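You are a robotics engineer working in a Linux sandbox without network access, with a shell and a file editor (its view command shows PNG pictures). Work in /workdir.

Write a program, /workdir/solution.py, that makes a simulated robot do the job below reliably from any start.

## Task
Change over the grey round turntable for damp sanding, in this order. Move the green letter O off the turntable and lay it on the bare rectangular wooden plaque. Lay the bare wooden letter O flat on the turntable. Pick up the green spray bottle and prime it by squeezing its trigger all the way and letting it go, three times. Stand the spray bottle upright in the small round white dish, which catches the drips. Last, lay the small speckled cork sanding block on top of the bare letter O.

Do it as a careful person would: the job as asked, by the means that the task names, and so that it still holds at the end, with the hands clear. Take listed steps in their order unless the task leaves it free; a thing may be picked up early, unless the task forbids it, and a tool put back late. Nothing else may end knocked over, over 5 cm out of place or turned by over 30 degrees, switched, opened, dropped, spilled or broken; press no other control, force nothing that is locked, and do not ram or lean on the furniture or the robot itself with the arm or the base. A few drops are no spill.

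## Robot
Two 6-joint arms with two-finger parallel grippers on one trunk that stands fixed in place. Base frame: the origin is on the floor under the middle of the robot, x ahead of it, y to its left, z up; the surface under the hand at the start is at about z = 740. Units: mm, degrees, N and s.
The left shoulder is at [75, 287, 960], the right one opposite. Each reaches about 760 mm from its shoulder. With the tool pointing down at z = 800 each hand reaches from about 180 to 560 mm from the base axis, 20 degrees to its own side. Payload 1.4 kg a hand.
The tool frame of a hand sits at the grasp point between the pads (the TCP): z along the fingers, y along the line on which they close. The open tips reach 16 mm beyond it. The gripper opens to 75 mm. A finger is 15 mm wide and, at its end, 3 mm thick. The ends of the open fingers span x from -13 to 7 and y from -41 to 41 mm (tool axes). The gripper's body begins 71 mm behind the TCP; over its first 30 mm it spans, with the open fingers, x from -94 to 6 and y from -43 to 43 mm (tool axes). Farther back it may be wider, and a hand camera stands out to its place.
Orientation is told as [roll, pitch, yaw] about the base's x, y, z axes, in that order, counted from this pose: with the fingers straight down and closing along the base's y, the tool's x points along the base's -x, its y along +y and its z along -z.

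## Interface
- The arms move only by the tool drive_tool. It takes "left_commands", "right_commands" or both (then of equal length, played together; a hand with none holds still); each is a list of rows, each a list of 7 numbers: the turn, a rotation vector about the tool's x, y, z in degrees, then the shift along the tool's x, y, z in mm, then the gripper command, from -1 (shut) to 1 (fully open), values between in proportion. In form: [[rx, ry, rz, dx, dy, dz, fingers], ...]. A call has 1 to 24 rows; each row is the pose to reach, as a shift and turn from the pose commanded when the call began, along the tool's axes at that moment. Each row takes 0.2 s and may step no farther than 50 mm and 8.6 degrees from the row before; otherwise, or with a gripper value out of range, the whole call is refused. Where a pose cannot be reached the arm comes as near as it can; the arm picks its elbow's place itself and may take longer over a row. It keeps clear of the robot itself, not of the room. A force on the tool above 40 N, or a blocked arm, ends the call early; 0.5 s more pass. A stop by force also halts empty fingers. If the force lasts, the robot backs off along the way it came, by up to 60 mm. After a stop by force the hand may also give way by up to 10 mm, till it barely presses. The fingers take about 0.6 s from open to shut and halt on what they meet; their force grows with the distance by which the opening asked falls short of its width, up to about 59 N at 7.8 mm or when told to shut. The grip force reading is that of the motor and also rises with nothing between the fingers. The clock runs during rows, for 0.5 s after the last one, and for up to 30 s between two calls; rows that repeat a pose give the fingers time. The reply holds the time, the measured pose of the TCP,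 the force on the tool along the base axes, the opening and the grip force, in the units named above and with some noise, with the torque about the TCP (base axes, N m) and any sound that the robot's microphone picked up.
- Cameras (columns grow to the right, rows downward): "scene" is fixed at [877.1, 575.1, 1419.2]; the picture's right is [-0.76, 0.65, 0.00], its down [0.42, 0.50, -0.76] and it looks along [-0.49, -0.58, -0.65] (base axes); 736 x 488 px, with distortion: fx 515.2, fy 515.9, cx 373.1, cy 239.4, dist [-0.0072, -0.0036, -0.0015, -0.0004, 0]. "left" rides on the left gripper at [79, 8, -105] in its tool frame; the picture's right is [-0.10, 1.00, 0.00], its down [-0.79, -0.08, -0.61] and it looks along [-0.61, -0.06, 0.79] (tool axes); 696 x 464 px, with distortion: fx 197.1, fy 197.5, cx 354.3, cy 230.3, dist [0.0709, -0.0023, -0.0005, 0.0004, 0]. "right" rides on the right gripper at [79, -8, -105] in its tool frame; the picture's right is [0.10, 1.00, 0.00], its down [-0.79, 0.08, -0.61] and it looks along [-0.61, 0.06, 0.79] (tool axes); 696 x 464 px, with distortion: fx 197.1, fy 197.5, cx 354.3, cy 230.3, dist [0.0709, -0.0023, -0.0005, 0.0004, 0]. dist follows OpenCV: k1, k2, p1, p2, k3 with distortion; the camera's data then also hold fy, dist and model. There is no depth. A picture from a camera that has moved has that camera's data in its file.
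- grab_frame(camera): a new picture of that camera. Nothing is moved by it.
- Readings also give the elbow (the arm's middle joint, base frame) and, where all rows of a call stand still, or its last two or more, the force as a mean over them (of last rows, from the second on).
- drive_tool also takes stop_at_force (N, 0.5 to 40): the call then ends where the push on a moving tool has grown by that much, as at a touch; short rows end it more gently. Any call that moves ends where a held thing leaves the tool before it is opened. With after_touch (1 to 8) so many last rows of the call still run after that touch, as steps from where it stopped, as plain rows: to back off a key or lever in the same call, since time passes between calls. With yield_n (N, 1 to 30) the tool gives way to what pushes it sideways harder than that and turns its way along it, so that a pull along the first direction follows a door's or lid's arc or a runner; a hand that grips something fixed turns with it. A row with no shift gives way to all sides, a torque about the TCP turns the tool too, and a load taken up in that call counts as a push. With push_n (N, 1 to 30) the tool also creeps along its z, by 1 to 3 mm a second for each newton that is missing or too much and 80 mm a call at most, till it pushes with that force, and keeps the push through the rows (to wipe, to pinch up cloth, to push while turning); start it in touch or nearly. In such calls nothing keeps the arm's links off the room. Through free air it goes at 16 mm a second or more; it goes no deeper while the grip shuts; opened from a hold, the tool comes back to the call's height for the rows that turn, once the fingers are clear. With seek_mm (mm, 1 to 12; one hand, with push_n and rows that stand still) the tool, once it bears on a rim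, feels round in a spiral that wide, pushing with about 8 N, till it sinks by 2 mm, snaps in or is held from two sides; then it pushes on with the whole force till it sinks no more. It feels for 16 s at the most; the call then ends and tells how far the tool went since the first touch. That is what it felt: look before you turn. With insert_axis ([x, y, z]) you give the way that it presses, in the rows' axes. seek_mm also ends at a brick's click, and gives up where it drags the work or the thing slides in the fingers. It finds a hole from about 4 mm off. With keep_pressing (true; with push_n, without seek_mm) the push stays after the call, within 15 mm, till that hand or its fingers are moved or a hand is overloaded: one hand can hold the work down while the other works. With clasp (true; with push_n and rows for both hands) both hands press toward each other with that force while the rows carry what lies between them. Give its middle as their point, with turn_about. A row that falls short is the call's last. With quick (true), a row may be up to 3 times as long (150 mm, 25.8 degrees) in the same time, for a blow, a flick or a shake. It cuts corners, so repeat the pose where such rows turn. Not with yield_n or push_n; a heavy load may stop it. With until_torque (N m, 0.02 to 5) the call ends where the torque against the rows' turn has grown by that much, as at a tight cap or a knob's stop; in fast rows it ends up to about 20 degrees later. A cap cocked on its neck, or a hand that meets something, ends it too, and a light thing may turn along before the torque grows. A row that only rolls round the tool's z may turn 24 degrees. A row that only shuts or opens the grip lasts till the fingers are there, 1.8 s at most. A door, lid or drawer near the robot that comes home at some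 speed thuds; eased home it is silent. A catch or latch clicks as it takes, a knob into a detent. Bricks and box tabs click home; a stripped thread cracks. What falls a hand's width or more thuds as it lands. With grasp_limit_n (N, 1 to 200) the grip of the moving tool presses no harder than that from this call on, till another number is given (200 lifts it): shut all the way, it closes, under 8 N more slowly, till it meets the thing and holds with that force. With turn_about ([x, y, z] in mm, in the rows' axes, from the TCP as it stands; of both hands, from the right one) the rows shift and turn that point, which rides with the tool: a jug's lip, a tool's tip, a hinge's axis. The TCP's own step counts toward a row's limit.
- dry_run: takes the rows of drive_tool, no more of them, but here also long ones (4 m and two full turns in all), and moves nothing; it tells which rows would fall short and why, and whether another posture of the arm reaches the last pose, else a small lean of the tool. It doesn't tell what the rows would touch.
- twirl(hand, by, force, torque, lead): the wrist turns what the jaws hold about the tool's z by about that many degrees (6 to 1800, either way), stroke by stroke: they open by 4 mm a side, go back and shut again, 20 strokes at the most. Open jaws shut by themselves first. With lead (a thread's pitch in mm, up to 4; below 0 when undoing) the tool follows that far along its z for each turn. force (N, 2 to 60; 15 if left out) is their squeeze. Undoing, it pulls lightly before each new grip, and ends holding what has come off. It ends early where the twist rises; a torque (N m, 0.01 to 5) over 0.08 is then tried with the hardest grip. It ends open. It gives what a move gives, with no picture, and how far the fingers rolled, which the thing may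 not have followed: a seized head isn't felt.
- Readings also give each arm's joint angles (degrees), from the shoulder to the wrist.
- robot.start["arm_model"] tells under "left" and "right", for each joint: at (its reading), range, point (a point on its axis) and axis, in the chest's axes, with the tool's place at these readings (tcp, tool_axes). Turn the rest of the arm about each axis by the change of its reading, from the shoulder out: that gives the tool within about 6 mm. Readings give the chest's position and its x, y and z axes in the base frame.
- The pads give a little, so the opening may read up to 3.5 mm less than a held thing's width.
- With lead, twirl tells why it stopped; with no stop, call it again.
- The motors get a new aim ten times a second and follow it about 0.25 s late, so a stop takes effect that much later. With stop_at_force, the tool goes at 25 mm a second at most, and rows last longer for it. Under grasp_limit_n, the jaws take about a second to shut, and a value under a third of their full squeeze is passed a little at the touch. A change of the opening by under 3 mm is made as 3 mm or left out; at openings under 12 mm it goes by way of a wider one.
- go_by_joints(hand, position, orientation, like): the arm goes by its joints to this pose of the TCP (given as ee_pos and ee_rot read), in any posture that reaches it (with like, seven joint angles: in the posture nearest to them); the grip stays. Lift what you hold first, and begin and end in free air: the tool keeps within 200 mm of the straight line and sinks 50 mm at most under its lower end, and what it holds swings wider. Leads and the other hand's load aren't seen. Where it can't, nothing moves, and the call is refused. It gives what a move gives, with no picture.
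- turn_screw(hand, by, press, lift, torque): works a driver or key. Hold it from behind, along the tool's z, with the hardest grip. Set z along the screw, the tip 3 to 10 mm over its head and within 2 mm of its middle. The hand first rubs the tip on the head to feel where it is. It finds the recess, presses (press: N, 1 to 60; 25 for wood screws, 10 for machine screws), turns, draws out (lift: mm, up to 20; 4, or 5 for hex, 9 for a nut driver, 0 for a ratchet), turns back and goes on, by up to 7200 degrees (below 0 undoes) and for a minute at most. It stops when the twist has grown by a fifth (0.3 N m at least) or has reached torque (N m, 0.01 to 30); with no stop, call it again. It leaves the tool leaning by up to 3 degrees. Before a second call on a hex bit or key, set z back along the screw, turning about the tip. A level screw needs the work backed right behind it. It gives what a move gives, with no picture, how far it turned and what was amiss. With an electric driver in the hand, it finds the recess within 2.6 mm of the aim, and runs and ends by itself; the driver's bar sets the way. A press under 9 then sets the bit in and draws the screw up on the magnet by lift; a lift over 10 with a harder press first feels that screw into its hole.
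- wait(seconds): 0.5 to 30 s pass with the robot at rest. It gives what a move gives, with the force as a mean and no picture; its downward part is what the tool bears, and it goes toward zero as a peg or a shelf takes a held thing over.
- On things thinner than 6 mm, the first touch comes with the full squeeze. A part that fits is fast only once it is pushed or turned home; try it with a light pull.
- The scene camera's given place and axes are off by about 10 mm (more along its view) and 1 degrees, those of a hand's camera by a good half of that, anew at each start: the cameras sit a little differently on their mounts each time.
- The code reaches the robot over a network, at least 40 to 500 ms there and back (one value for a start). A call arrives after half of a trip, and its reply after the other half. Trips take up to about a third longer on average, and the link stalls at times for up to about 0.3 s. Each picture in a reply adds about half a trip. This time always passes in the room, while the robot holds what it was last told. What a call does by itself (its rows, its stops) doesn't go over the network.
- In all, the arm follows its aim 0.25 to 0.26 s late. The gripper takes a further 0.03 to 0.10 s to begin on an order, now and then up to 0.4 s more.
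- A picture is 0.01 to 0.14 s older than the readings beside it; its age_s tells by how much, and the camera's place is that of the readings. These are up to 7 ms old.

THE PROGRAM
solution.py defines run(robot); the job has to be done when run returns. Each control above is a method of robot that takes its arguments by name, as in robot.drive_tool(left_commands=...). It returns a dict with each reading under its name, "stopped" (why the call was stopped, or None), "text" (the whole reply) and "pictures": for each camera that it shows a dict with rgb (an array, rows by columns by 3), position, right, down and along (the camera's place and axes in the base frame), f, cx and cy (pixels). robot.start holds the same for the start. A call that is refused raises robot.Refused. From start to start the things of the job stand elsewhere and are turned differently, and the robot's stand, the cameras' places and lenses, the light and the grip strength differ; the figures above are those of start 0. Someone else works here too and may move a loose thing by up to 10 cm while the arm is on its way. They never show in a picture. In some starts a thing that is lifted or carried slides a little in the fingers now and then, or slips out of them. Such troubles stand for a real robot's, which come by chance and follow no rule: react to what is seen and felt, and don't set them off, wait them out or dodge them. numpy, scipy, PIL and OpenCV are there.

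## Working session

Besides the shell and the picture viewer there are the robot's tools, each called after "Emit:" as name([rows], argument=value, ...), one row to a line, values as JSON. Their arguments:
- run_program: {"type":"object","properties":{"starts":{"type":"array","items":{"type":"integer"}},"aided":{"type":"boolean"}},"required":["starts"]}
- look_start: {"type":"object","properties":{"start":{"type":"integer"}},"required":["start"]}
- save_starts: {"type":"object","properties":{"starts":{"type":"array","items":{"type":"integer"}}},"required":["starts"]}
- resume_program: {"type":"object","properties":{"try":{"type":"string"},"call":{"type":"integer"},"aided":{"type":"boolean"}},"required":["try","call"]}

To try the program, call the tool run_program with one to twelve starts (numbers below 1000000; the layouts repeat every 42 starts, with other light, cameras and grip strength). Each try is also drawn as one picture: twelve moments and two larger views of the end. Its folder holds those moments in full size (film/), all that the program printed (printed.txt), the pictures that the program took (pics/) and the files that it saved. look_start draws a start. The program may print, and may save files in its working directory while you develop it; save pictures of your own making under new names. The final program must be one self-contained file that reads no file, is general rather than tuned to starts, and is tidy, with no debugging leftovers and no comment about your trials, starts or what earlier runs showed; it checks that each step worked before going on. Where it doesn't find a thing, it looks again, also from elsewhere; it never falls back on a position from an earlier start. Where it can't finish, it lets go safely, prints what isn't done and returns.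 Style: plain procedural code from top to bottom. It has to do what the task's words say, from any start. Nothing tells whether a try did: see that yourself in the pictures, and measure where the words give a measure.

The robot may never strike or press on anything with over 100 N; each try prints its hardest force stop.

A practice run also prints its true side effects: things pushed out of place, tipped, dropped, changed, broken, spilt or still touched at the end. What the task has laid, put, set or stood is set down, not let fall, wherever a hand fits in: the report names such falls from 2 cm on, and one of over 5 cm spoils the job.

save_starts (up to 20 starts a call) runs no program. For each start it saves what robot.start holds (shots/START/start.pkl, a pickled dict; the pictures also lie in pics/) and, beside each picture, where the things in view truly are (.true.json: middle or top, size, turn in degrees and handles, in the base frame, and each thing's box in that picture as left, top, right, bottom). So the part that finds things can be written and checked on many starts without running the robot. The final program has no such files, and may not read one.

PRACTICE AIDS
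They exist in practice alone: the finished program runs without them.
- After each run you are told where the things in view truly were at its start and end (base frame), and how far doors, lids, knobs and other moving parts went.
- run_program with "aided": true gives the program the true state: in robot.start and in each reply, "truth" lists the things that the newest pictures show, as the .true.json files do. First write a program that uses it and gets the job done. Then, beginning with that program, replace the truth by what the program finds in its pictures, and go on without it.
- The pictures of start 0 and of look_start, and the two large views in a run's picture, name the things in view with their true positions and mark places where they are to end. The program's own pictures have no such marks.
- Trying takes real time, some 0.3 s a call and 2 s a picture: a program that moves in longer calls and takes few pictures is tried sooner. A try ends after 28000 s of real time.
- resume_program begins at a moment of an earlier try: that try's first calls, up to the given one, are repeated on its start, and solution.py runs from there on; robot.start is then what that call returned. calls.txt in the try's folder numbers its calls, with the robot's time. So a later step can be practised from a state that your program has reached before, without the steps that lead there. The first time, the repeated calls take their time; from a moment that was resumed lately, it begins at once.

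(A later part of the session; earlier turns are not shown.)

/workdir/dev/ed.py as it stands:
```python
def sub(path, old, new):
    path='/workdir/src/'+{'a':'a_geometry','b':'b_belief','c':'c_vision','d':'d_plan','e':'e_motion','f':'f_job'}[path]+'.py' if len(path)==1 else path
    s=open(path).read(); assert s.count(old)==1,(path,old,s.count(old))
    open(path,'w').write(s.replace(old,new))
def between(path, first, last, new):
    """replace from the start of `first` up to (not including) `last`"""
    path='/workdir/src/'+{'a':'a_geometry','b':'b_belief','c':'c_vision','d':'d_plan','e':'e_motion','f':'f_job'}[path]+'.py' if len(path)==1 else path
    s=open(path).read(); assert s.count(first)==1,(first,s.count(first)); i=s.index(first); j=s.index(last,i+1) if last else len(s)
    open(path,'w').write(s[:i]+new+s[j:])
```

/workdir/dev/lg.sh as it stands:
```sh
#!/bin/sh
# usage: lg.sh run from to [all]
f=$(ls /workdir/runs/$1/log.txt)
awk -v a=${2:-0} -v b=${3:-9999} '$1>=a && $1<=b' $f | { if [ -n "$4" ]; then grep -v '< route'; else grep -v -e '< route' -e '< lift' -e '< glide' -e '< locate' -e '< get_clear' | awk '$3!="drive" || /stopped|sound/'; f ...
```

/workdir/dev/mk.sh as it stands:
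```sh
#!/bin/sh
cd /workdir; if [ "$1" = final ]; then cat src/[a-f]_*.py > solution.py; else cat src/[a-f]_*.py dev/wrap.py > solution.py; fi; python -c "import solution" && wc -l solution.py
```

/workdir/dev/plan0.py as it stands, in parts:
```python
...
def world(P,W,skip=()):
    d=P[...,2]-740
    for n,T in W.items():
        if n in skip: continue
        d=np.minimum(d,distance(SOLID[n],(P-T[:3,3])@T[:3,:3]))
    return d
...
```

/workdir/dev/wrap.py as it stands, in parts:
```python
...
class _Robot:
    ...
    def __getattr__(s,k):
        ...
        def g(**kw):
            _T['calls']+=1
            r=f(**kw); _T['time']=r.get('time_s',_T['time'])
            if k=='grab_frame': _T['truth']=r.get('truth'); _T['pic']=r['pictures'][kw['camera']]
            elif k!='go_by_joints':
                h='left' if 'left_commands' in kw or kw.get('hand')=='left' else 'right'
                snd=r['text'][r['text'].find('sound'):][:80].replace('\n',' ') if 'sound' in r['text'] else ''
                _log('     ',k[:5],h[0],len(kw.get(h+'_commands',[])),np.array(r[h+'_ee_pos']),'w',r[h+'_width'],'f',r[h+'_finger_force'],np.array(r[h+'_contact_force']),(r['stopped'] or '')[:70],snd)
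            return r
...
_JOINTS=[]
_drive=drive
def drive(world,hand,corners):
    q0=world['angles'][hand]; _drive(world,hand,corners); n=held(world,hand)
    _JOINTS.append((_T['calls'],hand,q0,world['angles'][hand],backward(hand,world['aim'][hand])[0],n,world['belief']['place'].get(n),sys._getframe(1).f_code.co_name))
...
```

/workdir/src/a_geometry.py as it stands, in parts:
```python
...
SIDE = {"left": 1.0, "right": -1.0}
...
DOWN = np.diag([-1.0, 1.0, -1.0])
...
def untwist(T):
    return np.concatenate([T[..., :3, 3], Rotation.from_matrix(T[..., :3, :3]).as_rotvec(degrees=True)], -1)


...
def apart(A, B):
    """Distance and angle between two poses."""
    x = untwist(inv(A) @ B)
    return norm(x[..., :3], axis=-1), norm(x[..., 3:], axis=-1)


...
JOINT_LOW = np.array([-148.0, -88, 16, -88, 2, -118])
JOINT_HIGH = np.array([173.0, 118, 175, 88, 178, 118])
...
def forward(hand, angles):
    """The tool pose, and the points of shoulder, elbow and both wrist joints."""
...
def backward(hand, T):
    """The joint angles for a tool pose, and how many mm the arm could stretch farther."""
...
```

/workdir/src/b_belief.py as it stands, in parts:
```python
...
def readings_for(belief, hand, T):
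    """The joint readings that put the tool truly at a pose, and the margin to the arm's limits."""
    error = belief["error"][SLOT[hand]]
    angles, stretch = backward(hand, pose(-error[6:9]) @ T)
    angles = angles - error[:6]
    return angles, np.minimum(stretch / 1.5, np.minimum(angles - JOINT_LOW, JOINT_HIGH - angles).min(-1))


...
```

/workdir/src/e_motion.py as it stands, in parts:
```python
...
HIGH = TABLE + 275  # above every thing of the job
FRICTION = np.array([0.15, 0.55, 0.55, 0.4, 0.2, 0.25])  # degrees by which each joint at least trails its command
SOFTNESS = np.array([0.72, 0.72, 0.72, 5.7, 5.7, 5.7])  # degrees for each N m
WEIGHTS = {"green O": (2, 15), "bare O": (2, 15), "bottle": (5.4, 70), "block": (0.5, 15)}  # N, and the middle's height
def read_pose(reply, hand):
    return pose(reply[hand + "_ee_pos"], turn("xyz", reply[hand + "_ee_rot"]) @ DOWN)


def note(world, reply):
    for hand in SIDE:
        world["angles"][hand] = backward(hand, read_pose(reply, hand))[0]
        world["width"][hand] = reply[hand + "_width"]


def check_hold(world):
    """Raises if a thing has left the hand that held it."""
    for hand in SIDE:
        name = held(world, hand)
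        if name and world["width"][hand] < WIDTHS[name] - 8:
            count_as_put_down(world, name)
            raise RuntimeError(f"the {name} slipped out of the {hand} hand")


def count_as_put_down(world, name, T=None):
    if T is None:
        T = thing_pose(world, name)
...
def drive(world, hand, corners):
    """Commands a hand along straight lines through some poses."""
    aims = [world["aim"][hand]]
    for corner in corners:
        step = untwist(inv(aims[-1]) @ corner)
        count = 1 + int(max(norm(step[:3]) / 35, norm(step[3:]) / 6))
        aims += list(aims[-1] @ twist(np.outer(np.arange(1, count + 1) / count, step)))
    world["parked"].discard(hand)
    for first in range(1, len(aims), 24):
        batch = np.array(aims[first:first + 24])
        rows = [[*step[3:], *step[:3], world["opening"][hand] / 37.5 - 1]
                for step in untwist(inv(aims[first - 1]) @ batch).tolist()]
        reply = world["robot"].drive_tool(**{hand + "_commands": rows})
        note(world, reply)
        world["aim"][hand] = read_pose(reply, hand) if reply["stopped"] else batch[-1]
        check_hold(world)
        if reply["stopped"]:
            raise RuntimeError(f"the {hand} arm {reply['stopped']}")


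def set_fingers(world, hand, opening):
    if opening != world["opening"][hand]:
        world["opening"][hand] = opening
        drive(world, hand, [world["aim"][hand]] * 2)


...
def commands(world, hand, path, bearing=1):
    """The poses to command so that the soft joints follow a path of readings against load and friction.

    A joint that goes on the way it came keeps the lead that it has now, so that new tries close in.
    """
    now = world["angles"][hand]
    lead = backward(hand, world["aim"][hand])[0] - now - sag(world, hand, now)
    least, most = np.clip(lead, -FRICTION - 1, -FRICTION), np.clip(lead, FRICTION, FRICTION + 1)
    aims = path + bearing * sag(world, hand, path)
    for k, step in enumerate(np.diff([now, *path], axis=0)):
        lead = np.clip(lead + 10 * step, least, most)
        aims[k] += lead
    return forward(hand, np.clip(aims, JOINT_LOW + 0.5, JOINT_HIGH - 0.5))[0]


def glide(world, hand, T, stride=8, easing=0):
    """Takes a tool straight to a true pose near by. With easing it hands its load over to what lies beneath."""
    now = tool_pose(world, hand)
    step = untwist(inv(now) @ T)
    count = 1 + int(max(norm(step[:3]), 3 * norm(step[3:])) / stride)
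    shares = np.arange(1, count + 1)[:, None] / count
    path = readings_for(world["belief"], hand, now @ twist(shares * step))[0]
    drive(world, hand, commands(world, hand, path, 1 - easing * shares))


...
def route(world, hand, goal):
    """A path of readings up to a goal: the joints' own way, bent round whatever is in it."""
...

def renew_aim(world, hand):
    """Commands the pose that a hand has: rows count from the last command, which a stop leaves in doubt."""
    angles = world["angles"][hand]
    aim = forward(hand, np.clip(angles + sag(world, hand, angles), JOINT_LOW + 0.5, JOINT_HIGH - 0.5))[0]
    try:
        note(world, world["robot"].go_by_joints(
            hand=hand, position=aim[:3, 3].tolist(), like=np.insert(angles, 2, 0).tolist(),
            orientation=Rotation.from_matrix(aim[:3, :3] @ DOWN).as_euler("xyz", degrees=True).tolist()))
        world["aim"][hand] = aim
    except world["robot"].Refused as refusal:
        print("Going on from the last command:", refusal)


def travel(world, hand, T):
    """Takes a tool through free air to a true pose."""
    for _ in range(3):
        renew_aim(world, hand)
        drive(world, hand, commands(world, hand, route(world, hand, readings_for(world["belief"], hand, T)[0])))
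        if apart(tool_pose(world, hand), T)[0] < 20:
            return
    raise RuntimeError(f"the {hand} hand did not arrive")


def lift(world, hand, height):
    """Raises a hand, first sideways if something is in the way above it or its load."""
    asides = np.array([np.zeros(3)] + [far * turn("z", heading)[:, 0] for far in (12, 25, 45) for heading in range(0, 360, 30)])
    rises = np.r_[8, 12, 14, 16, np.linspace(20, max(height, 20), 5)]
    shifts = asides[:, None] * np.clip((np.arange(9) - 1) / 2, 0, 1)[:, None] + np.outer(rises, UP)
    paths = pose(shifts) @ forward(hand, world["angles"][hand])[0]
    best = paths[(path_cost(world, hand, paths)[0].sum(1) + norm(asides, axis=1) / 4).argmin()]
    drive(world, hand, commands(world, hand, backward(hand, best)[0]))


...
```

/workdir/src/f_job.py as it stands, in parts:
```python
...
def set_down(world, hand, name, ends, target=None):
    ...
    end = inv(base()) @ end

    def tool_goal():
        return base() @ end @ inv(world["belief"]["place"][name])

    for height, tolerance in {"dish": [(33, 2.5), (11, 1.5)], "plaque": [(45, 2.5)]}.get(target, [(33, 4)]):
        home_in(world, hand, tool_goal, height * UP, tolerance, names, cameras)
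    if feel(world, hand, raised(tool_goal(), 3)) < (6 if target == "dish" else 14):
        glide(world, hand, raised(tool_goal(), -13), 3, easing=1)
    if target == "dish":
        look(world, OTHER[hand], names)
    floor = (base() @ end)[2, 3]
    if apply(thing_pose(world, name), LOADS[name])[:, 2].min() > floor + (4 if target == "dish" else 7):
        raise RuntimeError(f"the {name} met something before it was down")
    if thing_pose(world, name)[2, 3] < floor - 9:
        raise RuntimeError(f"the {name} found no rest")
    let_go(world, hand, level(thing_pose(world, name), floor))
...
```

```bash
cd /workdir; export OMP_NUM_THREADS=1; cat > /tmp/e4.py <<'E'
import sys; sys.path.insert(0,'dev')
from ed import *
sub('e','''FRICTION = np.array([0.15, 0.55, 0.55, 0.4, 0.2, 0.25])  # degrees by which each joint at least trails its command
''','''FRICTION = np.array([[0, 0.05, 0.42, 0.4, 0.3, 0.22],  # degrees by which each joint trails its command,
                     [0.4, 1.3, 0, 0, 0, 0]])  # and so many more for each metre of reach
LONGEST_LAG = 42  # an arm that ends its rows much farther than this from its command counts as blocked
''')
between('e','def note','def check_hold','''def note(world, reply):
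    for hand in SIDE:
        world["angles"][hand] = backward(hand, read_pose(reply, hand))[0]
        world["width"][hand] = reply[hand + "_width"]


def after_move(world, hand, aim, reply):
    """Notes what a move has done, and raises if it was stopped or lost its load."""
    note(world, reply)
    world["aim"][hand] = read_pose(reply, hand) if reply["stopped"] else aim
    world["parked"].discard(hand)
    check_hold(world)
    if reply["stopped"]:
        raise RuntimeError(f"the {hand} arm {reply['stopped']}")


''')
between('e','''    world["parked"].discard(hand)
    for first''','def set_fingers','''    for first in range(1, len(aims), 24):
        batch = np.array(aims[first:first + 24])
        rows = [[*step[3:], *step[:3], world["opening"][hand] / 37.5 - 1]
                for step in untwist(inv(aims[first - 1]) @ batch).tolist()]
        after_move(world, hand, batch[-1], world["robot"].drive_tool(**{hand + "_commands": rows}))


def step_to(world, hand, aim):
    """Commands a pose close by in the base frame, and not from the last command as rows do."""
    orientation = Rotation.from_matrix(aim[:3, :3] @ DOWN).as_euler("xyz", degrees=True)
    after_move(world, hand, aim, world["robot"].go_by_joints(
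        hand=hand, position=aim[:3, 3].tolist(), orientation=orientation.tolist(),
        like=np.insert(backward(hand, aim)[0], 2, 0).tolist()))


''')
sub('e','''    least, most = np.clip(lead, -FRICTION - 1, -FRICTION), np.clip(lead, FRICTION, FRICTION + 1)
''','''    friction = FRICTION[0] + FRICTION[1] * norm(world["aim"][hand][:2, 3] - [60, 300 * SIDE[hand]]) / 1000
    least, most = np.clip(lead, -friction - 1, -friction), np.clip(lead, friction, friction + 1)
''')
sub('e','''def glide(world''','''def follow(world, hand, path):
    """Takes an arm along a path of readings: in one go, or step by step where its load makes it lag far."""
    aims = commands(world, hand, path)
    if apart(aims, forward(hand, path)[0])[0].max() < LONGEST_LAG:
        drive(world, hand, aims)
    else:
        for angles in path:
            step_to(world, hand, commands(world, hand, angles[None])[0])


def glide(world''')
sub('e','''    drive(world, hand, commands(world, hand, path, 1 - easing * shares))
''','''    if easing:
        drive(world, hand, commands(world, hand, path, 1 - shares))
    else:
        follow(world, hand, path)
''')
sub('e','stride=8, easing=0):','stride=8, easing=False):')
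between('e','def renew_aim','def travel','''def renew_aim(world, hand):
    """Commands the pose that a hand has: rows count from the last command, which a stop leaves in doubt."""
    angles = world["angles"][hand]
    try:
        step_to(world, hand, forward(hand, np.clip(angles + sag(world, hand, angles), JOINT_LOW + 0.5, JOINT_HIGH - 0.5))[0])
    except world["robot"].Refused as refusal:
        print("Going on from the last command:", refusal)


''')
sub('e','''drive(world, hand, commands(world, hand, route(world, hand, readings_for(world["belief"], hand, T)[0])))''','''follow(world, hand, route(world, hand, readings_for(world["belief"], hand, T)[0]))''')
sub('e','''drive(world, hand, commands(world, hand, backward(hand, best)[0]))''','''follow(world, hand, backward(hand, best)[0])''')
s=open('src/f_job.py').read().replace('easing=1','easing=True'); open('src/f_job.py','w').write(s)
sub('dev/wrap.py',"            elif k!='go_by_joints':\n","            elif k!='go_by_joints' or r['stopped']:\n")
sub('dev/wrap.py','''_drive=drive
def drive(world,hand,corners):
    q0=world['angles'][hand]; _drive(world,hand,corners);''','''_follow=follow
def follow(world,hand,corners):
    q0=world['angles'][hand]; _follow(world,hand,corners);''')
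E
python /tmp/e4.py; dev/mk.sh; W=200 dev/lg.sh 012_start3 136 160 all | head -40
```

```text
1814 solution.py
137 283.6 drive l 24 [660.1 144.7 1064.8] w 23.8 f 56.1 [0.7 -0.8 -5.2] 
138 285.8 drive l 8 [704.6 291.5 1034.9] w 23.8 f 56.6 [10.7 -1.6 -0.9] 
138 285.8 < travel [left] [703.7 290.3 1019. ] h0 t60 miss [0.1 1.2 3.4]
139 285.8 look#50 scene bot dis | tur gre bot bar dis pla blo | (-3,2,-1) bot(1,1,2 t1/1)
140 285.8 look#51 scene dis | tur gre bot bar dis pla blo | (-3,2,-1) bot(1,0,2 t1/1)
140 285.8 < locate [dish]
142 293.1 drive r 24 [519.5 -228.5 1048.2] w 74.9 f 0.1 [-1.2 0.7 -0.8] 
143 294.7 drive r 5 [525.9 -116.7 1045.8] w 74.9 f 0.0 [-8.2 -3.7 -4.4] 
143 294.7 < travel [right] [525.6 -118.7 1040.9] h23 t49 miss [-0.2 0.5 -0.2]
143 294.7 < watch_bottle [right]
144 296.1 drive l 4 [706.2 289.4 1002.3] w 23.8 f 56.3 [-3.4 0.8 -3.9] 
144 296.1 < glide [left] miss [1.3 -0.5 -1.3] 0.2deg
145 296.1 look#52 scene bot dis | tur gre bot bar dis pla blo | (-3,2,-1) bot(1,-1,3 t1/1)
146 296.1 look#53 right bot dis | tur gre bot bar dis pla | (-3,2,-1) bot(0,-1,3 t1/1)
146 296.1 < home_in [left] miss [1. 0.6 -0.6] 0.3deg
147 299.0 drive l 3 [706.1 288.4 980.6] w 23.8 f 56.0 [13.3 0.2 -3.2] 
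147 299.0 < glide [left] miss [1. -0.4 -0.4] 0.3deg
148 299.0 look#54 scene bot dis | tur gre bot bar dis pla blo | (-3,2,-1) bot(0,0,4 t1/1)
149 299.0 look#55 right bot dis? | tur gre bot bar pla | (-3,2,-1) bot(0,0,3 t1/1)
149 299.0 < home_in [left] miss [1.2 0.2 -1.3] 0.7deg
150 301.8 drive l 2 [705.7 289.8 975.1] w 23.8 f 55.9 [-3.4 0.1 -3.9] 
150 301.8 < glide [left] miss [0.8 1.6 1.2] 0.3deg
151 303.5 drive l 6 [706.5 288. 967.8] w 23.8 f 56.4 [3.4 -0.4 6.4] 
151 303.5 < glide [left] miss [1.6 -0.2 9.8] 0.6deg
152 303.5 look#56 right bot dis? | tur gre bot bar pla | (-3,2,-1) bot(0,1,1 t1/1)
153 305.7 drive l 2 [706.1 288.2 969. ] w 23.8 f 55.7 [-1.8 0. 0.9] 
154 307.0 drive l 2 [706.1 288.2 969.1] w 63.7 f 0.0 [-0.2 -0.5 0.3] 
155 309.1 drive l 8 [707. 289.4 1032.7] w 63.7 f 0.0 [7.1 -0.7 2. ] 
155 309.1 < glide [left] miss [1.1 1.2 3.6] 0.4deg
156 309.1 look#57 left bot | bot | (-4,2,-1) bot(-1,-3,1 t3/0)
156 309.1 < set_down [left, bottle, dish] True
157 309.1 look#58 scene dis bot | tur gre bot bar dis pla blo | (-3,2,-1) bot(1,-2,1 t3/0)
157 309.1 < locate [dish, bottle]
158 309.1 look#59 scene bar blo | tur gre bot bar dis pla blo | (-3,2,-1) bot(1,-2,1 t3/1)
158 309.1 < locate [bare O, block]
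158 309.1 < plan [block] cost 6.0 left [511.8 19.4 764.7] h-72 t27 spot [265. -105. 740.]
160 320.7 drive r 24 [306.7 -497.5 1050.3] w 74.9 f 0.0 [3.1 -1.3 1.8] 
```

Emit:
run_program(starts=[4,0,14,19,29,34], aided=true)

```text
start 4: the program ran to its end; ended at 539 s after 332 calls; force stops 0; side effects: none; picture: runs/017_start4/film.png
truly, at the start (base frame, mm): ring letter middle [661.0, -146.0, 813.0], turned -32.0 degrees; bare plaque middle [718.0, 20.0, 749.0], turned -49.0 degrees; bare oh letter middle [416.0, -215.0, 755.0], turned -104.0 degrees; water mister middle [492.0, 164.0, 852.0], turned 146.0 degrees; small spray bottle trigger middle [517.0, 146.0, 920.0], turned to -0.0 degrees (shut 0.0, open 20.0); mixing dish middle [748.0, 313.0, 754.0], turned 11.0 degrees; sanding block middle [395.0, 43.0, 755.0], turned -142.0 degrees; jar lid middle [355.0, -589.0, 819.0], turned 160.0 degrees; mosaic letter middle [170.0, -421.0, 755.0], turned -135.0 degrees; stencilled tee letter middle [257.0, -330.0, 755.0], turned -135.0 degrees; sage paint jar middle [355.0, -589.0, 782.0], turned 160.0 degrees; tub lid middle [117.0, -596.0, 789.0], turned 171.0 degrees; filler tub middle [117.0, -596.0, 765.0], turned 171.0 degrees; grey paintbrush middle [492.0, -497.0, 746.0], turned -57.0 degrees; black paintbrush middle [298.0, -753.0, 829.0], turned -174.0 degrees; crumpled glove middle [458.0, -613.0, 746.0]
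truly, at the end (base frame, mm): ring letter middle [720.0, 34.0, 773.0], turned -134.0 degrees; bare plaque middle [720.0, 19.0, 749.0], turned -49.0 degrees; bare oh letter middle [637.0, -128.0, 813.0], turned -102.0 degrees; water mister middle [763.0, 314.0, 861.0], turned 178.0 degrees; small spray bottle trigger middle [795.0, 313.0, 928.0], turned to -0.0 degrees (shut 0.0, open 20.0); mixing dish middle [752.0, 313.0, 754.0], turned 11.0 degrees; sanding block middle [639.0, -127.0, 844.0], turned 168.0 degrees; jar lid middle [355.0, -589.0, 819.0], turned 160.0 degrees; tub lid middle [117.0, -596.0, 789.0], turned 171.0 degrees; sage paint jar middle [355.0, -589.0, 782.0], turned 160.0 degrees; mosaic letter middle [170.0, -421.0, 755.0], turned -135.0 degrees; filler tub middle [117.0, -596.0, 765.0], turned 171.0 degrees; black paintbrush middle [298.0, -753.0, 829.0], turned -174.0 degrees; stencilled tee letter middle [257.0, -330.0, 755.0], turned -135.0 degrees; jar lid middle [149.0, -739.0, 805.0], turned -142.0 degrees; bottle cap middle [207.0, -846.0, 934.0], turned -164.0 degrees
truly, parts that move: small spray bottle trigger turns from 0 (shut) to 20 (open) degrees: -0 at the start, -0 to 20 on the way, -0 at the end; banding wheel head turns from 0 (shut) to 360 (open) degrees: 0 at the start, -0.6 to 1 on the way, 1 at the end; glue gun trigger turns from 0 (shut) to 22 (open) degrees: -0 at the start, -0 to -0 on the way, -0 at the end; glue gun switch slides from 0 (shut) to 16 (open) mm: 0 at the start, 0 to 0 on the way, 0 at the end
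The turntable is changed over.

start 0: the program ran to its end; ended at 411 s after 235 calls; force stops 0; side effects: none; picture: runs/017_start0/film.png
truly, at the start (base frame, mm): ring letter middle [608.0, -172.0, 813.0], turned 1.0 degrees; bare plaque middle [688.0, -22.0, 749.0], turned -38.0 degrees; bare oh letter middle [337.0, -218.0, 755.0], turned 6.0 degrees; banding wheel top top [601.0, -163.0, 798.0], turned -135.0 degrees; water mister middle [524.0, 80.0, 852.0], turned 149.0 degrees; small spray bottle trigger middle [550.0, 64.0, 920.0], turned to -0.0 degrees (shut 0.0, open 20.0); mixing dish middle [591.0, 282.0, 754.0], turned -137.0 degrees; sanding block middle [311.0, -3.0, 755.0], turned 140.0 degrees; jar lid middle [319.0, -624.0, 819.0], turned 160.0 degrees; stencilled tee letter middle [222.0, -365.0, 755.0], turned -135.0 degrees; mosaic letter middle [135.0, -457.0, 755.0], turned -135.0 degrees; sage paint jar middle [319.0, -624.0, 782.0], turned 160.0 degrees; tub lid middle [81.0, -632.0, 789.0], turned 171.0 degrees; grey paintbrush middle [457.0, -532.0, 746.0], turned -57.0 degrees; filler tub middle [81.0, -632.0, 765.0], turned 171.0 degrees; crumpled glove middle [423.0, -648.0, 746.0]
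truly, at the end (base frame, mm): ring letter middle [697.0, -8.0, 773.0], turned 68.0 degrees; bare plaque middle [690.0, -21.0, 749.0], turned -38.0 degrees; bare oh letter middle [603.0, -162.0, 813.0], turned -91.0 degrees; banding wheel top top [601.0, -163.0, 798.0], turned -133.0 degrees; water mister middle [590.0, 276.0, 862.0], turned 167.0 degrees; small spray bottle trigger middle [620.0, 272.0, 929.0], turned to -0.0 degrees (shut 0.0, open 20.0); mixing dish middle [580.0, 274.0, 754.0], turned -130.0 degrees; sanding block middle [601.0, -160.0, 844.0], turned 6.0 degrees; jar lid middle [319.0, -624.0, 819.0], turned 160.0 degrees; mosaic letter middle [135.0, -457.0, 755.0], turned -135.0 degrees; sage paint jar middle [319.0, -624.0, 782.0], turned 160.0 degrees; stencilled tee letter middle [222.0, -365.0, 755.0], turned -135.0 degrees; tub lid middle [81.0, -632.0, 789.0], turned 171.0 degrees; filler tub middle [81.0, -632.0, 765.0], turned 171.0 degrees; black paintbrush middle [263.0, -789.0, 829.0], turned -174.0 degrees; grey paintbrush middle [457.0, -532.0, 746.0], turned -57.0 degrees
truly, parts that move: small spray bottle trigger turns from 0 (shut) to 20 (open) degrees: -0 at the start, -0 to 20 on the way, -0 at the end; banding wheel head turns from 0 (shut) to 360 (open) degrees: 0 at the start, 0 to 3.9 on the way, 2.4 at the end
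Trouble: the bottle did not stay on the dish
The turntable is changed over.

start 14: the program ran to its end; ended at 997 s after 411 calls; force stops 0; side effects: mister tipped; mister on the floor; picture: runs/017_start14/film.png
truly, at the start (base frame, mm): ring letter middle [637.0, -146.0, 813.0], turned 59.0 degrees; bare plaque middle [699.0, 43.0, 749.0], turned -32.0 degrees; bare oh letter middle [415.0, -235.0, 755.0], turned 140.0 degrees; banding wheel top top [636.0, -127.0, 798.0], turned -135.0 degrees; water mister middle [540.0, 228.0, 852.0], turned 123.0 degrees; small spray bottle trigger middle [557.0, 203.0, 920.0], turned to -0.0 degrees (shut 0.0, open 20.0); mixing dish middle [760.0, 279.0, 754.0], turned 133.0 degrees; sanding block middle [430.0, 30.0, 755.0], turned 59.0 degrees; jar lid middle [355.0, -589.0, 819.0], turned 160.0 degrees; mosaic letter middle [171.0, -421.0, 755.0], turned -135.0 degrees; stencilled tee letter middle [257.0, -329.0, 755.0], turned -135.0 degrees; sage paint jar middle [355.0, -589.0, 782.0], turned 160.0 degrees; tub lid middle [117.0, -596.0, 789.0], turned 171.0 degrees; filler tub middle [117.0, -596.0, 765.0], turned 171.0 degrees; grey paintbrush middle [492.0, -496.0, 746.0], turned -57.0 degrees; black paintbrush middle [298.0, -753.0, 829.0], turned -174.0 degrees
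truly, at the end (base frame, mm): ring letter middle [701.0, 45.0, 773.0], turned 59.0 degrees; bare plaque middle [701.0, 43.0, 749.0], turned -32.0 degrees; bare oh letter middle [637.0, -129.0, 813.0], turned 81.0 degrees; banding wheel top top [636.0, -127.0, 798.0], turned -135.0 degrees; mixing dish middle [760.0, 279.0, 754.0], turned 133.0 degrees; sanding block middle [430.0, 30.0, 755.0], turned 59.0 degrees; jar lid middle [355.0, -589.0, 819.0], turned 160.0 degrees; tub lid middle [117.0, -596.0, 789.0], turned 171.0 degrees; sage paint jar middle [355.0, -589.0, 782.0], turned 160.0 degrees; mosaic letter middle [171.0, -421.0, 755.0], turned -135.0 degrees; filler tub middle [117.0, -596.0, 765.0], turned 171.0 degrees; black paintbrush middle [298.0, -753.0, 829.0], turned -174.0 degrees; stencilled tee letter middle [257.0, -329.0, 755.0], turned -135.0 degrees; jar lid middle [149.0, -739.0, 805.0], turned -142.0 degrees; bottle cap middle [208.0, -846.0, 934.0], turned -164.0 degrees; rinse tub middle [281.0, -764.0, 804.0], turned -167.0 degrees
truly, parts that move: small spray bottle trigger turns from 0 (shut) to 20 (open) degrees: -0 at the start, -0 to -0 on the way, -0 at the end; banding wheel head turns from 0 (shut) to 360 (open) degrees: 0 at the start, -0.3 to 0 on the way, -0.2 at the end
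Trouble: lost sight of the bottle
Trouble: lost sight of the bottle
Trouble: lost sight of the bottle
Trouble: lost sight of the bottle
Trouble: lost sight of the bottle
Trouble: lost sight of the bottle
Trouble: lost sight of the bottle
Trouble: lost sight of the bottle
Not done: prime the bottle; stand the bottle in the dish; lay the block on the bare O; check that all of it holds

start 19: the program ran to its end; ended at 548 s after 312 calls; force stops 0; side effects: none; picture: runs/017_start19/film.png
truly, at the start (base frame, mm): ring letter middle [597.0, -148.0, 813.0], turned -51.0 degrees; bare plaque middle [703.0, -20.0, 749.0], turned 151.0 degrees; bare oh letter middle [342.0, -216.0, 755.0], turned 157.0 degrees; banding wheel top top [601.0, -163.0, 798.0], turned -135.0 degrees; water mister middle [437.0, -8.0, 852.0], turned 46.0 degrees; small spray bottle trigger middle [415.0, -30.0, 920.0], turned to -0.0 degrees (shut 0.0, open 20.0); mixing dish middle [634.0, 167.0, 754.0], turned 52.0 degrees; sanding block middle [330.0, 13.0, 755.0], turned -115.0 degrees; jar lid middle [319.0, -624.0, 819.0], turned 160.0 degrees; stencilled tee letter middle [222.0, -365.0, 755.0], turned -135.0 degrees; mosaic letter middle [135.0, -457.0, 755.0], turned -135.0 degrees; sage paint jar middle [319.0, -624.0, 782.0], turned 160.0 degrees; tub lid middle [81.0, -632.0, 789.0], turned 171.0 degrees; grey paintbrush middle [457.0, -532.0, 746.0], turned -57.0 degrees; black paintbrush middle [262.0, -789.0, 829.0], turned -174.0 degrees; crumpled glove middle [423.0, -648.0, 746.0]
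truly, at the end (base frame, mm): ring letter middle [702.0, -10.0, 773.0], turned -134.0 degrees; bare plaque middle [703.0, -20.0, 749.0], turned 151.0 degrees; bare oh letter middle [602.0, -159.0, 813.0], turned 114.0 degrees; banding wheel top top [601.0, -163.0, 798.0], turned -134.0 degrees; water mister middle [637.0, 164.0, 862.0], turned 163.0 degrees; small spray bottle trigger middle [662.0, 156.0, 931.0], turned to -0.0 degrees (shut 0.0, open 20.0); mixing dish middle [633.0, 167.0, 754.0], turned 52.0 degrees; sanding block middle [603.0, -159.0, 844.0], turned -156.0 degrees; jar lid middle [319.0, -624.0, 819.0], turned 160.0 degrees; sage paint jar middle [319.0, -624.0, 782.0], turned 160.0 degrees; mosaic letter middle [135.0, -457.0, 755.0], turned -135.0 degrees; stencilled tee letter middle [222.0, -365.0, 755.0], turned -135.0 degrees; tub lid middle [81.0, -632.0, 789.0], turned 171.0 degrees; filler tub middle [81.0, -632.0, 765.0], turned 171.0 degrees; black paintbrush middle [262.0, -789.0, 829.0], turned -174.0 degrees; grey paintbrush middle [457.0, -532.0, 746.0], turned -57.0 degrees
truly, parts that move: small spray bottle trigger turns from 0 (shut) to 20 (open) degrees: -0 at the start, -0 to 20 on the way, -0 at the end; banding wheel head turns from 0 (shut) to 360 (open) degrees: -0 at the start, -0 to 3.5 on the way, 0.5 at the end
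Trouble: the fingers did not get down round the green O
Trouble: the block is not where it was
The turntable is changed over.

start 29: the program ran to its end; ended at 286 s after 163 calls; force stops 0; side effects: mister tipped; mister on the floor; mister was dropped, not set down; picture: runs/017_start29/film.png
truly, at the start (base frame, mm): ring letter middle [605.0, -146.0, 813.0], turned 21.0 degrees; bare plaque middle [726.0, -47.0, 749.0], turned -61.0 degrees; bare oh letter middle [280.0, -83.0, 755.0], turned 29.0 degrees; banding wheel top top [601.0, -163.0, 798.0], turned -135.0 degrees; water mister middle [586.0, 71.0, 852.0], turned -37.0 degrees; small spray bottle trigger middle [562.0, 90.0, 920.0], turned to -0.0 degrees (shut 0.0, open 20.0); mixing dish middle [554.0, 258.0, 754.0], turned 109.0 degrees; sanding block middle [422.0, -16.0, 755.0], turned -153.0 degrees; jar lid middle [319.0, -624.0, 819.0], turned 160.0 degrees; stencilled tee letter middle [222.0, -365.0, 755.0], turned -135.0 degrees; mosaic letter middle [135.0, -457.0, 755.0], turned -135.0 degrees; sage paint jar middle [319.0, -624.0, 782.0], turned 160.0 degrees; tub lid middle [81.0, -632.0, 789.0], turned 171.0 degrees; grey paintbrush middle [457.0, -532.0, 746.0], turned -57.0 degrees; filler tub middle [81.0, -632.0, 765.0], turned 171.0 degrees; crumpled glove middle [423.0, -648.0, 746.0]
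truly, at the end (base frame, mm): ring letter middle [605.0, -146.0, 813.0], turned 21.0 degrees; bare plaque middle [726.0, -47.0, 749.0], turned -61.0 degrees; bare oh letter middle [280.0, -83.0, 755.0], turned 29.0 degrees; banding wheel top top [601.0, -163.0, 798.0], turned -135.0 degrees; water mister middle [23.0, 434.0, 41.0], turned -13.0 degrees; mixing dish middle [554.0, 258.0, 754.0], turned 109.0 degrees; sanding block middle [422.0, -16.0, 755.0], turned -153.0 degrees; jar lid middle [319.0, -624.0, 819.0], turned 160.0 degrees; mosaic letter middle [135.0, -457.0, 755.0], turned -135.0 degrees; sage paint jar middle [319.0, -624.0, 782.0], turned 160.0 degrees; stencilled tee letter middle [222.0, -365.0, 755.0], turned -135.0 degrees; tub lid middle [81.0, -632.0, 789.0], turned 171.0 degrees; filler tub middle [81.0, -632.0, 765.0], turned 171.0 degrees; black paintbrush middle [263.0, -789.0, 829.0], turned -174.0 degrees; grey paintbrush middle [457.0, -532.0, 746.0], turned -57.0 degrees; jar lid middle [114.0, -775.0, 805.0], turned -142.0 degrees
truly, parts that move: small spray bottle trigger turns from 0 (shut) to 20 (open) degrees: -0 at the start, -0 to -0 on the way, -0 at the end; banding wheel head turns from 0 (shut) to 360 (open) degrees: -0 at the start, -0 to -0 on the way, -0 at the end
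Trouble: the bottle found no rest
Trouble: the bottle found no rest
Trouble: the bottle found no rest
Trouble: the bottle found no rest
Trouble: the bottle found no rest
Trouble: the bottle found no rest
Trouble: the bottle found no rest
Trouble: the bottle found no rest
Trouble: the bottle found no rest
Not done: lay the green O on the plaque; lay the bare O on the turntable; prime the bottle; stand the bottle in the dish; lay the block on the bare O; check that all of it holds

start 34: the program ran to its end; ended at 430 s after 213 calls; force stops 0; side effects: none; picture: runs/017_start34/film.png
truly, at the start (base frame, mm): ring letter middle [615.0, -147.0, 813.0], turned -172.0 degrees; bare plaque middle [728.0, -44.0, 749.0], turned -63.0 degrees; bare oh letter middle [397.0, -115.0, 755.0], turned 167.0 degrees; banding wheel top top [601.0, -163.0, 798.0], turned -135.0 degrees; water mister middle [470.0, 178.0, 852.0], turned -33.0 degrees; small spray bottle trigger middle [444.0, 194.0, 920.0], turned to -0.0 degrees (shut 0.0, open 20.0); mixing dish middle [610.0, 245.0, 754.0], turned -46.0 degrees; sanding block middle [293.0, 12.0, 755.0], turned -128.0 degrees; stencilled tee letter middle [222.0, -365.0, 755.0], turned -135.0 degrees; banding wheel head middle [601.0, -163.0, 792.0], turned to 0.0 degrees (shut 0.0, open 360.0); banding wheel middle [601.0, -163.0, 762.0], turned -135.0 degrees; mosaic letter middle [135.0, -457.0, 755.0], turned -135.0 degrees
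truly, at the end (base frame, mm): ring letter middle [732.0, -22.0, 773.0], turned -72.0 degrees; bare plaque middle [730.0, -43.0, 749.0], turned -63.0 degrees; bare oh letter middle [602.0, -164.0, 813.0], turned 168.0 degrees; water mister middle [607.0, 254.0, 861.0], turned -35.0 degrees; small spray bottle trigger middle [585.0, 275.0, 929.0], turned to -0.0 degrees (shut 0.0, open 20.0); mixing dish middle [610.0, 246.0, 754.0], turned -46.0 degrees; sanding block middle [608.0, -165.0, 844.0], turned -112.0 degrees; jar lid middle [319.0, -624.0, 819.0], turned 160.0 degrees; sage paint jar middle [319.0, -624.0, 782.0], turned 160.0 degrees; mosaic letter middle [135.0, -457.0, 755.0], turned -135.0 degrees; stencilled tee letter middle [222.0, -365.0, 755.0], turned -135.0 degrees; tub lid middle [81.0, -632.0, 789.0], turned 171.0 degrees; filler tub middle [81.0, -632.0, 765.0], turned 171.0 degrees; black paintbrush middle [263.0, -789.0, 829.0], turned -174.0 degrees; grey paintbrush middle [457.0, -532.0, 746.0], turned -57.0 degrees; jar lid middle [114.0, -775.0, 805.0], turned -142.0 degrees
truly, parts that move: small spray bottle trigger turns from 0 (shut) to 20 (open) degrees: -0 at the start, -0 to 20 on the way, -0 at the end; banding wheel head turns from 0 (shut) to 360 (open) degrees: 0 at the start, -24 to 0.3 on the way, -18.8 at the end
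Trouble: the green O met something before it was down
Trouble: the bare O is not where it was
The turntable is changed over.
```

```bash
cd /workdir; ls; ls tries 2>/dev/null | tail -20; wc -l src/*.py; cat dev/lg.sh; cat dev/mk.sh; cat dev/wrap.py
```

```text
dev
pics
runs
shots
solution.py
src
src_v1
start0
tab.py
  262 src/a_geometry.py
  123 src/b_belief.py
  381 src/c_vision.py
  280 src/d_plan.py
  378 src/e_motion.py
  306 src/f_job.py
 1730 total
#!/bin/sh
# usage: lg.sh run from to [all]
f=$(ls /workdir/runs/$1/log.txt)
awk -v a=${2:-0} -v b=${3:-9999} '$1>=a && $1<=b' $f | { if [ -n "$4" ]; then grep -v '< route'; else grep -v -e '< route' -e '< lift' -e '< glide' -e '< locate' -e '< get_clear' | awk '$3!="drive" || /stopped|sound/'; fi; } | sed -e 's/  */ /g' -e "s/'//g" -e 's/ [0-9]\.[0-9]s$//' -e 's/\[ /[/g' | cut -c1-${W:-170}
#!/bin/sh
cd /workdir; if [ "$1" = final ]; then cat src/[a-f]_*.py > solution.py; else cat src/[a-f]_*.py dev/wrap.py > solution.py; fi; python -c "import solution" && wc -l solution.py


# ================= development wrapper
import sys, pickle, time, copy, traceback
_N={'green O':'ring letter','bare O':'bare oh letter','plaque':'bare plaque','block':'sanding block','dish':'mixing dish','turntable':'banding wheel top','bottle':'water mister'}
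_LOG=[]; _SNAP=[]; _T={'truth':None,'time':0,'calls':0,'pic':None}
np.set_printoptions(precision=1,suppress=True,linewidth=220)
def _log(*a): _LOG.append('%3d %5.1f '%(_T['calls'],_T['time'])+' '.join(str(x) for x in a))
class _Robot:
    def __init__(s,r): s.r=r; s.start=r.start; s.Refused=r.Refused; _T['truth']=r.start.get('truth')
    def __getattr__(s,k):
        f=getattr(s.r,k)
        def g(**kw):
            _T['calls']+=1
            r=f(**kw); _T['time']=r.get('time_s',_T['time'])
            if k=='grab_frame': _T['truth']=r.get('truth'); _T['pic']=r['pictures'][kw['camera']]
            elif k!='go_by_joints' or r['stopped']:
                h='left' if 'left_commands' in kw or kw.get('hand')=='left' else 'right'
                snd=r['text'][r['text'].find('sound'):][:80].replace('\n',' ') if 'sound' in r['text'] else ''
                _log('     ',k[:5],h[0],len(kw.get(h+'_commands',[])),np.array(r[h+'_ee_pos']),'w',r[h+'_width'],'f',r[h+'_finger_force'],np.array(r[h+'_contact_force']),(r['stopped'] or '')[:70],snd)
            return r
        return g
def _errs(world):
    if not _T['truth']: return ''
    out=''
    things=_T['truth']['things'] if isinstance(_T['truth'],dict) else _T['truth']
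    d={t['name']:t for t in things}; E={}
    for k,n in _N.items():
        if n in d and k in world['belief']['place']:
            t=d[n]; c=np.array(t.get('centre',t.get('top')))
            m={'bottle':[-8.7,0,112.5],'turntable':[0,0,58],'dish':[0,0,14],'plaque':[0,0,9]}.get(k,[0,0,15.3])
            T=thing_pose(world,k); E[k]=(apply(T,np.array([m],float))[0]-c,t,T)
    if not E: return ''
    common=np.median([e[0] for e in E.values()],0); out='(%.0f,%.0f,%.0f)'%tuple(common)
    for k,(e,t,T) in E.items():
        e=e-common
        if norm(e)>3 or world['belief']['holder'][k] or t.get('tilt',0)>2: out+=' %s(%.0f,%.0f,%.0f%s)'%(k[:3],*e,' t%s/%.0f'%(t.get('tilt'),np.degrees(np.arccos(min(1,T[2,2])))) if world['belief']['holder'][k] or t.get('tilt') else '')
    if 'small spray bottle trigger' in d and d['small spray bottle trigger']['now']>0.5: out+=' trig %s'%d['small spray bottle trigger']['now']
    if 'banding wheel head' in d and abs(d['banding wheel head']['now']-_T.get('wheel',0))>1.5: _T['wheel']=d['banding wheel head']['now']; out+=' WHEEL %s'%_T['wheel']
    return out
_prepare=prepare
def prepare(world,camera,picture):
    v=_prepare(world,camera,picture); v['raw']={**picture,'rgb':cv2.imencode('.jpg',picture['rgb'],[1,98,cv2.IMWRITE_JPEG_SAMPLING_FACTOR,cv2.IMWRITE_JPEG_SAMPLING_FACTOR_444])[1]}; v['truth']=_T['truth']; return v
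_study=study
def study(world,view,wanted=(),anywhere=False):
    snap=copy.deepcopy({k:v for k,v in world.items() if k not in('robot','views','clutter gap','outside','dice')})
    snap['angles'],snap['width']=view['angles'],view['width']
    t=time.process_time(); seen=_study(world,view,wanted,anywhere)
    _SNAP.append({'world':snap,'camera':view['camera'],'wanted':list(wanted),'anywhere':anywhere,'truth':view['truth'],'pic':view['raw'],'after':world['belief'],'call':_T['calls']})
    new=[n[:3] for n in THINGS if n in snap['belief']['place'] and np.max(apart(snap['belief']['place'][n],world['belief']['place'][n])[0])>12]
    _log('look#%d'%(len(_SNAP)-1),view['camera'],' '.join(n[:3]+('?' if n not in seen else '') for n in wanted),'|',' '.join(n[:3] for n in seen),'|','JUMP %s'%new if new else '',_errs(world),'%.1fs'%(time.process_time()-t))
    return seen
def _trace(name,show=lambda a,r:''):
    f=globals()[name]
    def g(*a,**k):
        t=time.process_time()
        try: r=f(*a,**k)
        except Exception as e: _log('!!',name,repr(e)[:150]); raise
        _log('<',name,[x for x in a[1:] if isinstance(x,str)],show(a,r),'%.1fs'%(time.process_time()-t)); return r
    globals()[name]=g
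def _d(T):
    z=T[:3,2]; return '%s h%.0f t%.0f'%(T[:3,3],np.degrees(np.arctan2(z[1],z[0])),np.degrees(np.arccos(np.clip(-z[2],-1,1))))
_trace('plan',lambda a,r:'cost %.1f %s %s spot %s'%(r[0],r[1],r[2] is not None and _d(thing_pose(a[0],a[1])@r[2]),r[3] is not None and r[3][:3,3]))
_trace('home_in',lambda a,r:'miss %s %.1fdeg'%(tool_pose(a[0],a[1])[:3,3]-a[2]()[:3,3]-a[3],apart(a[2](),tool_pose(a[0],a[1]))[1]))
_trace('glide',lambda a,r:'miss %s %.1fdeg'%(tool_pose(a[0],a[1])[:3,3]-a[2][:3,3],apart(a[2],tool_pose(a[0],a[1]))[1]))
_trace('travel',lambda a,r:_d(a[2])+' miss %s'%(tool_pose(a[0],a[1])[:3,3]-a[2][:3,3]))
_trace('route',lambda a,r:'n %d gap %.0f'%(len(r),path_cost(a[0],a[1],forward(a[1],r)[0])[1].min()))
_trace('calibrate',lambda a,r:'%s %s'%(a[0]['belief']['error'][SLOT[a[1]]][9:],np.array([q for q,_ in fit(a[0]['belief'],r,FINGERS,False)[1].values()])*10))
for _n in ('pick','set_down','lift','locate','squeeze_trigger','get_clear'): _trace(_n,lambda a,r:r if r is not None else '')
_JOINTS=[]
_follow=follow
def follow(world,hand,corners):
    q0=world['angles'][hand]; _follow(world,hand,corners); n=held(world,hand)
    _JOINTS.append((_T['calls'],hand,q0,world['angles'][hand],backward(hand,world['aim'][hand])[0],n,world['belief']['place'].get(n),sys._getframe(1).f_code.co_name))
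_trace('watch_bottle')
_first_world=first_world
def first_world(robot):
    _T['world']=_first_world(robot); return _T['world']
_run=run
def run(robot):
    try: _run(_Robot(robot))
    except Exception: print(traceback.format_exc()[-1500:])
    open('log.txt','w').write('\n'.join(_LOG)+'\n')
    w=_T['world']; pickle.dump({'snaps':_SNAP,'joints':_JOINTS,'maps':{k:w[k] for k in('clutter gap','outside')}},open('snaps.pkl','wb'))
```

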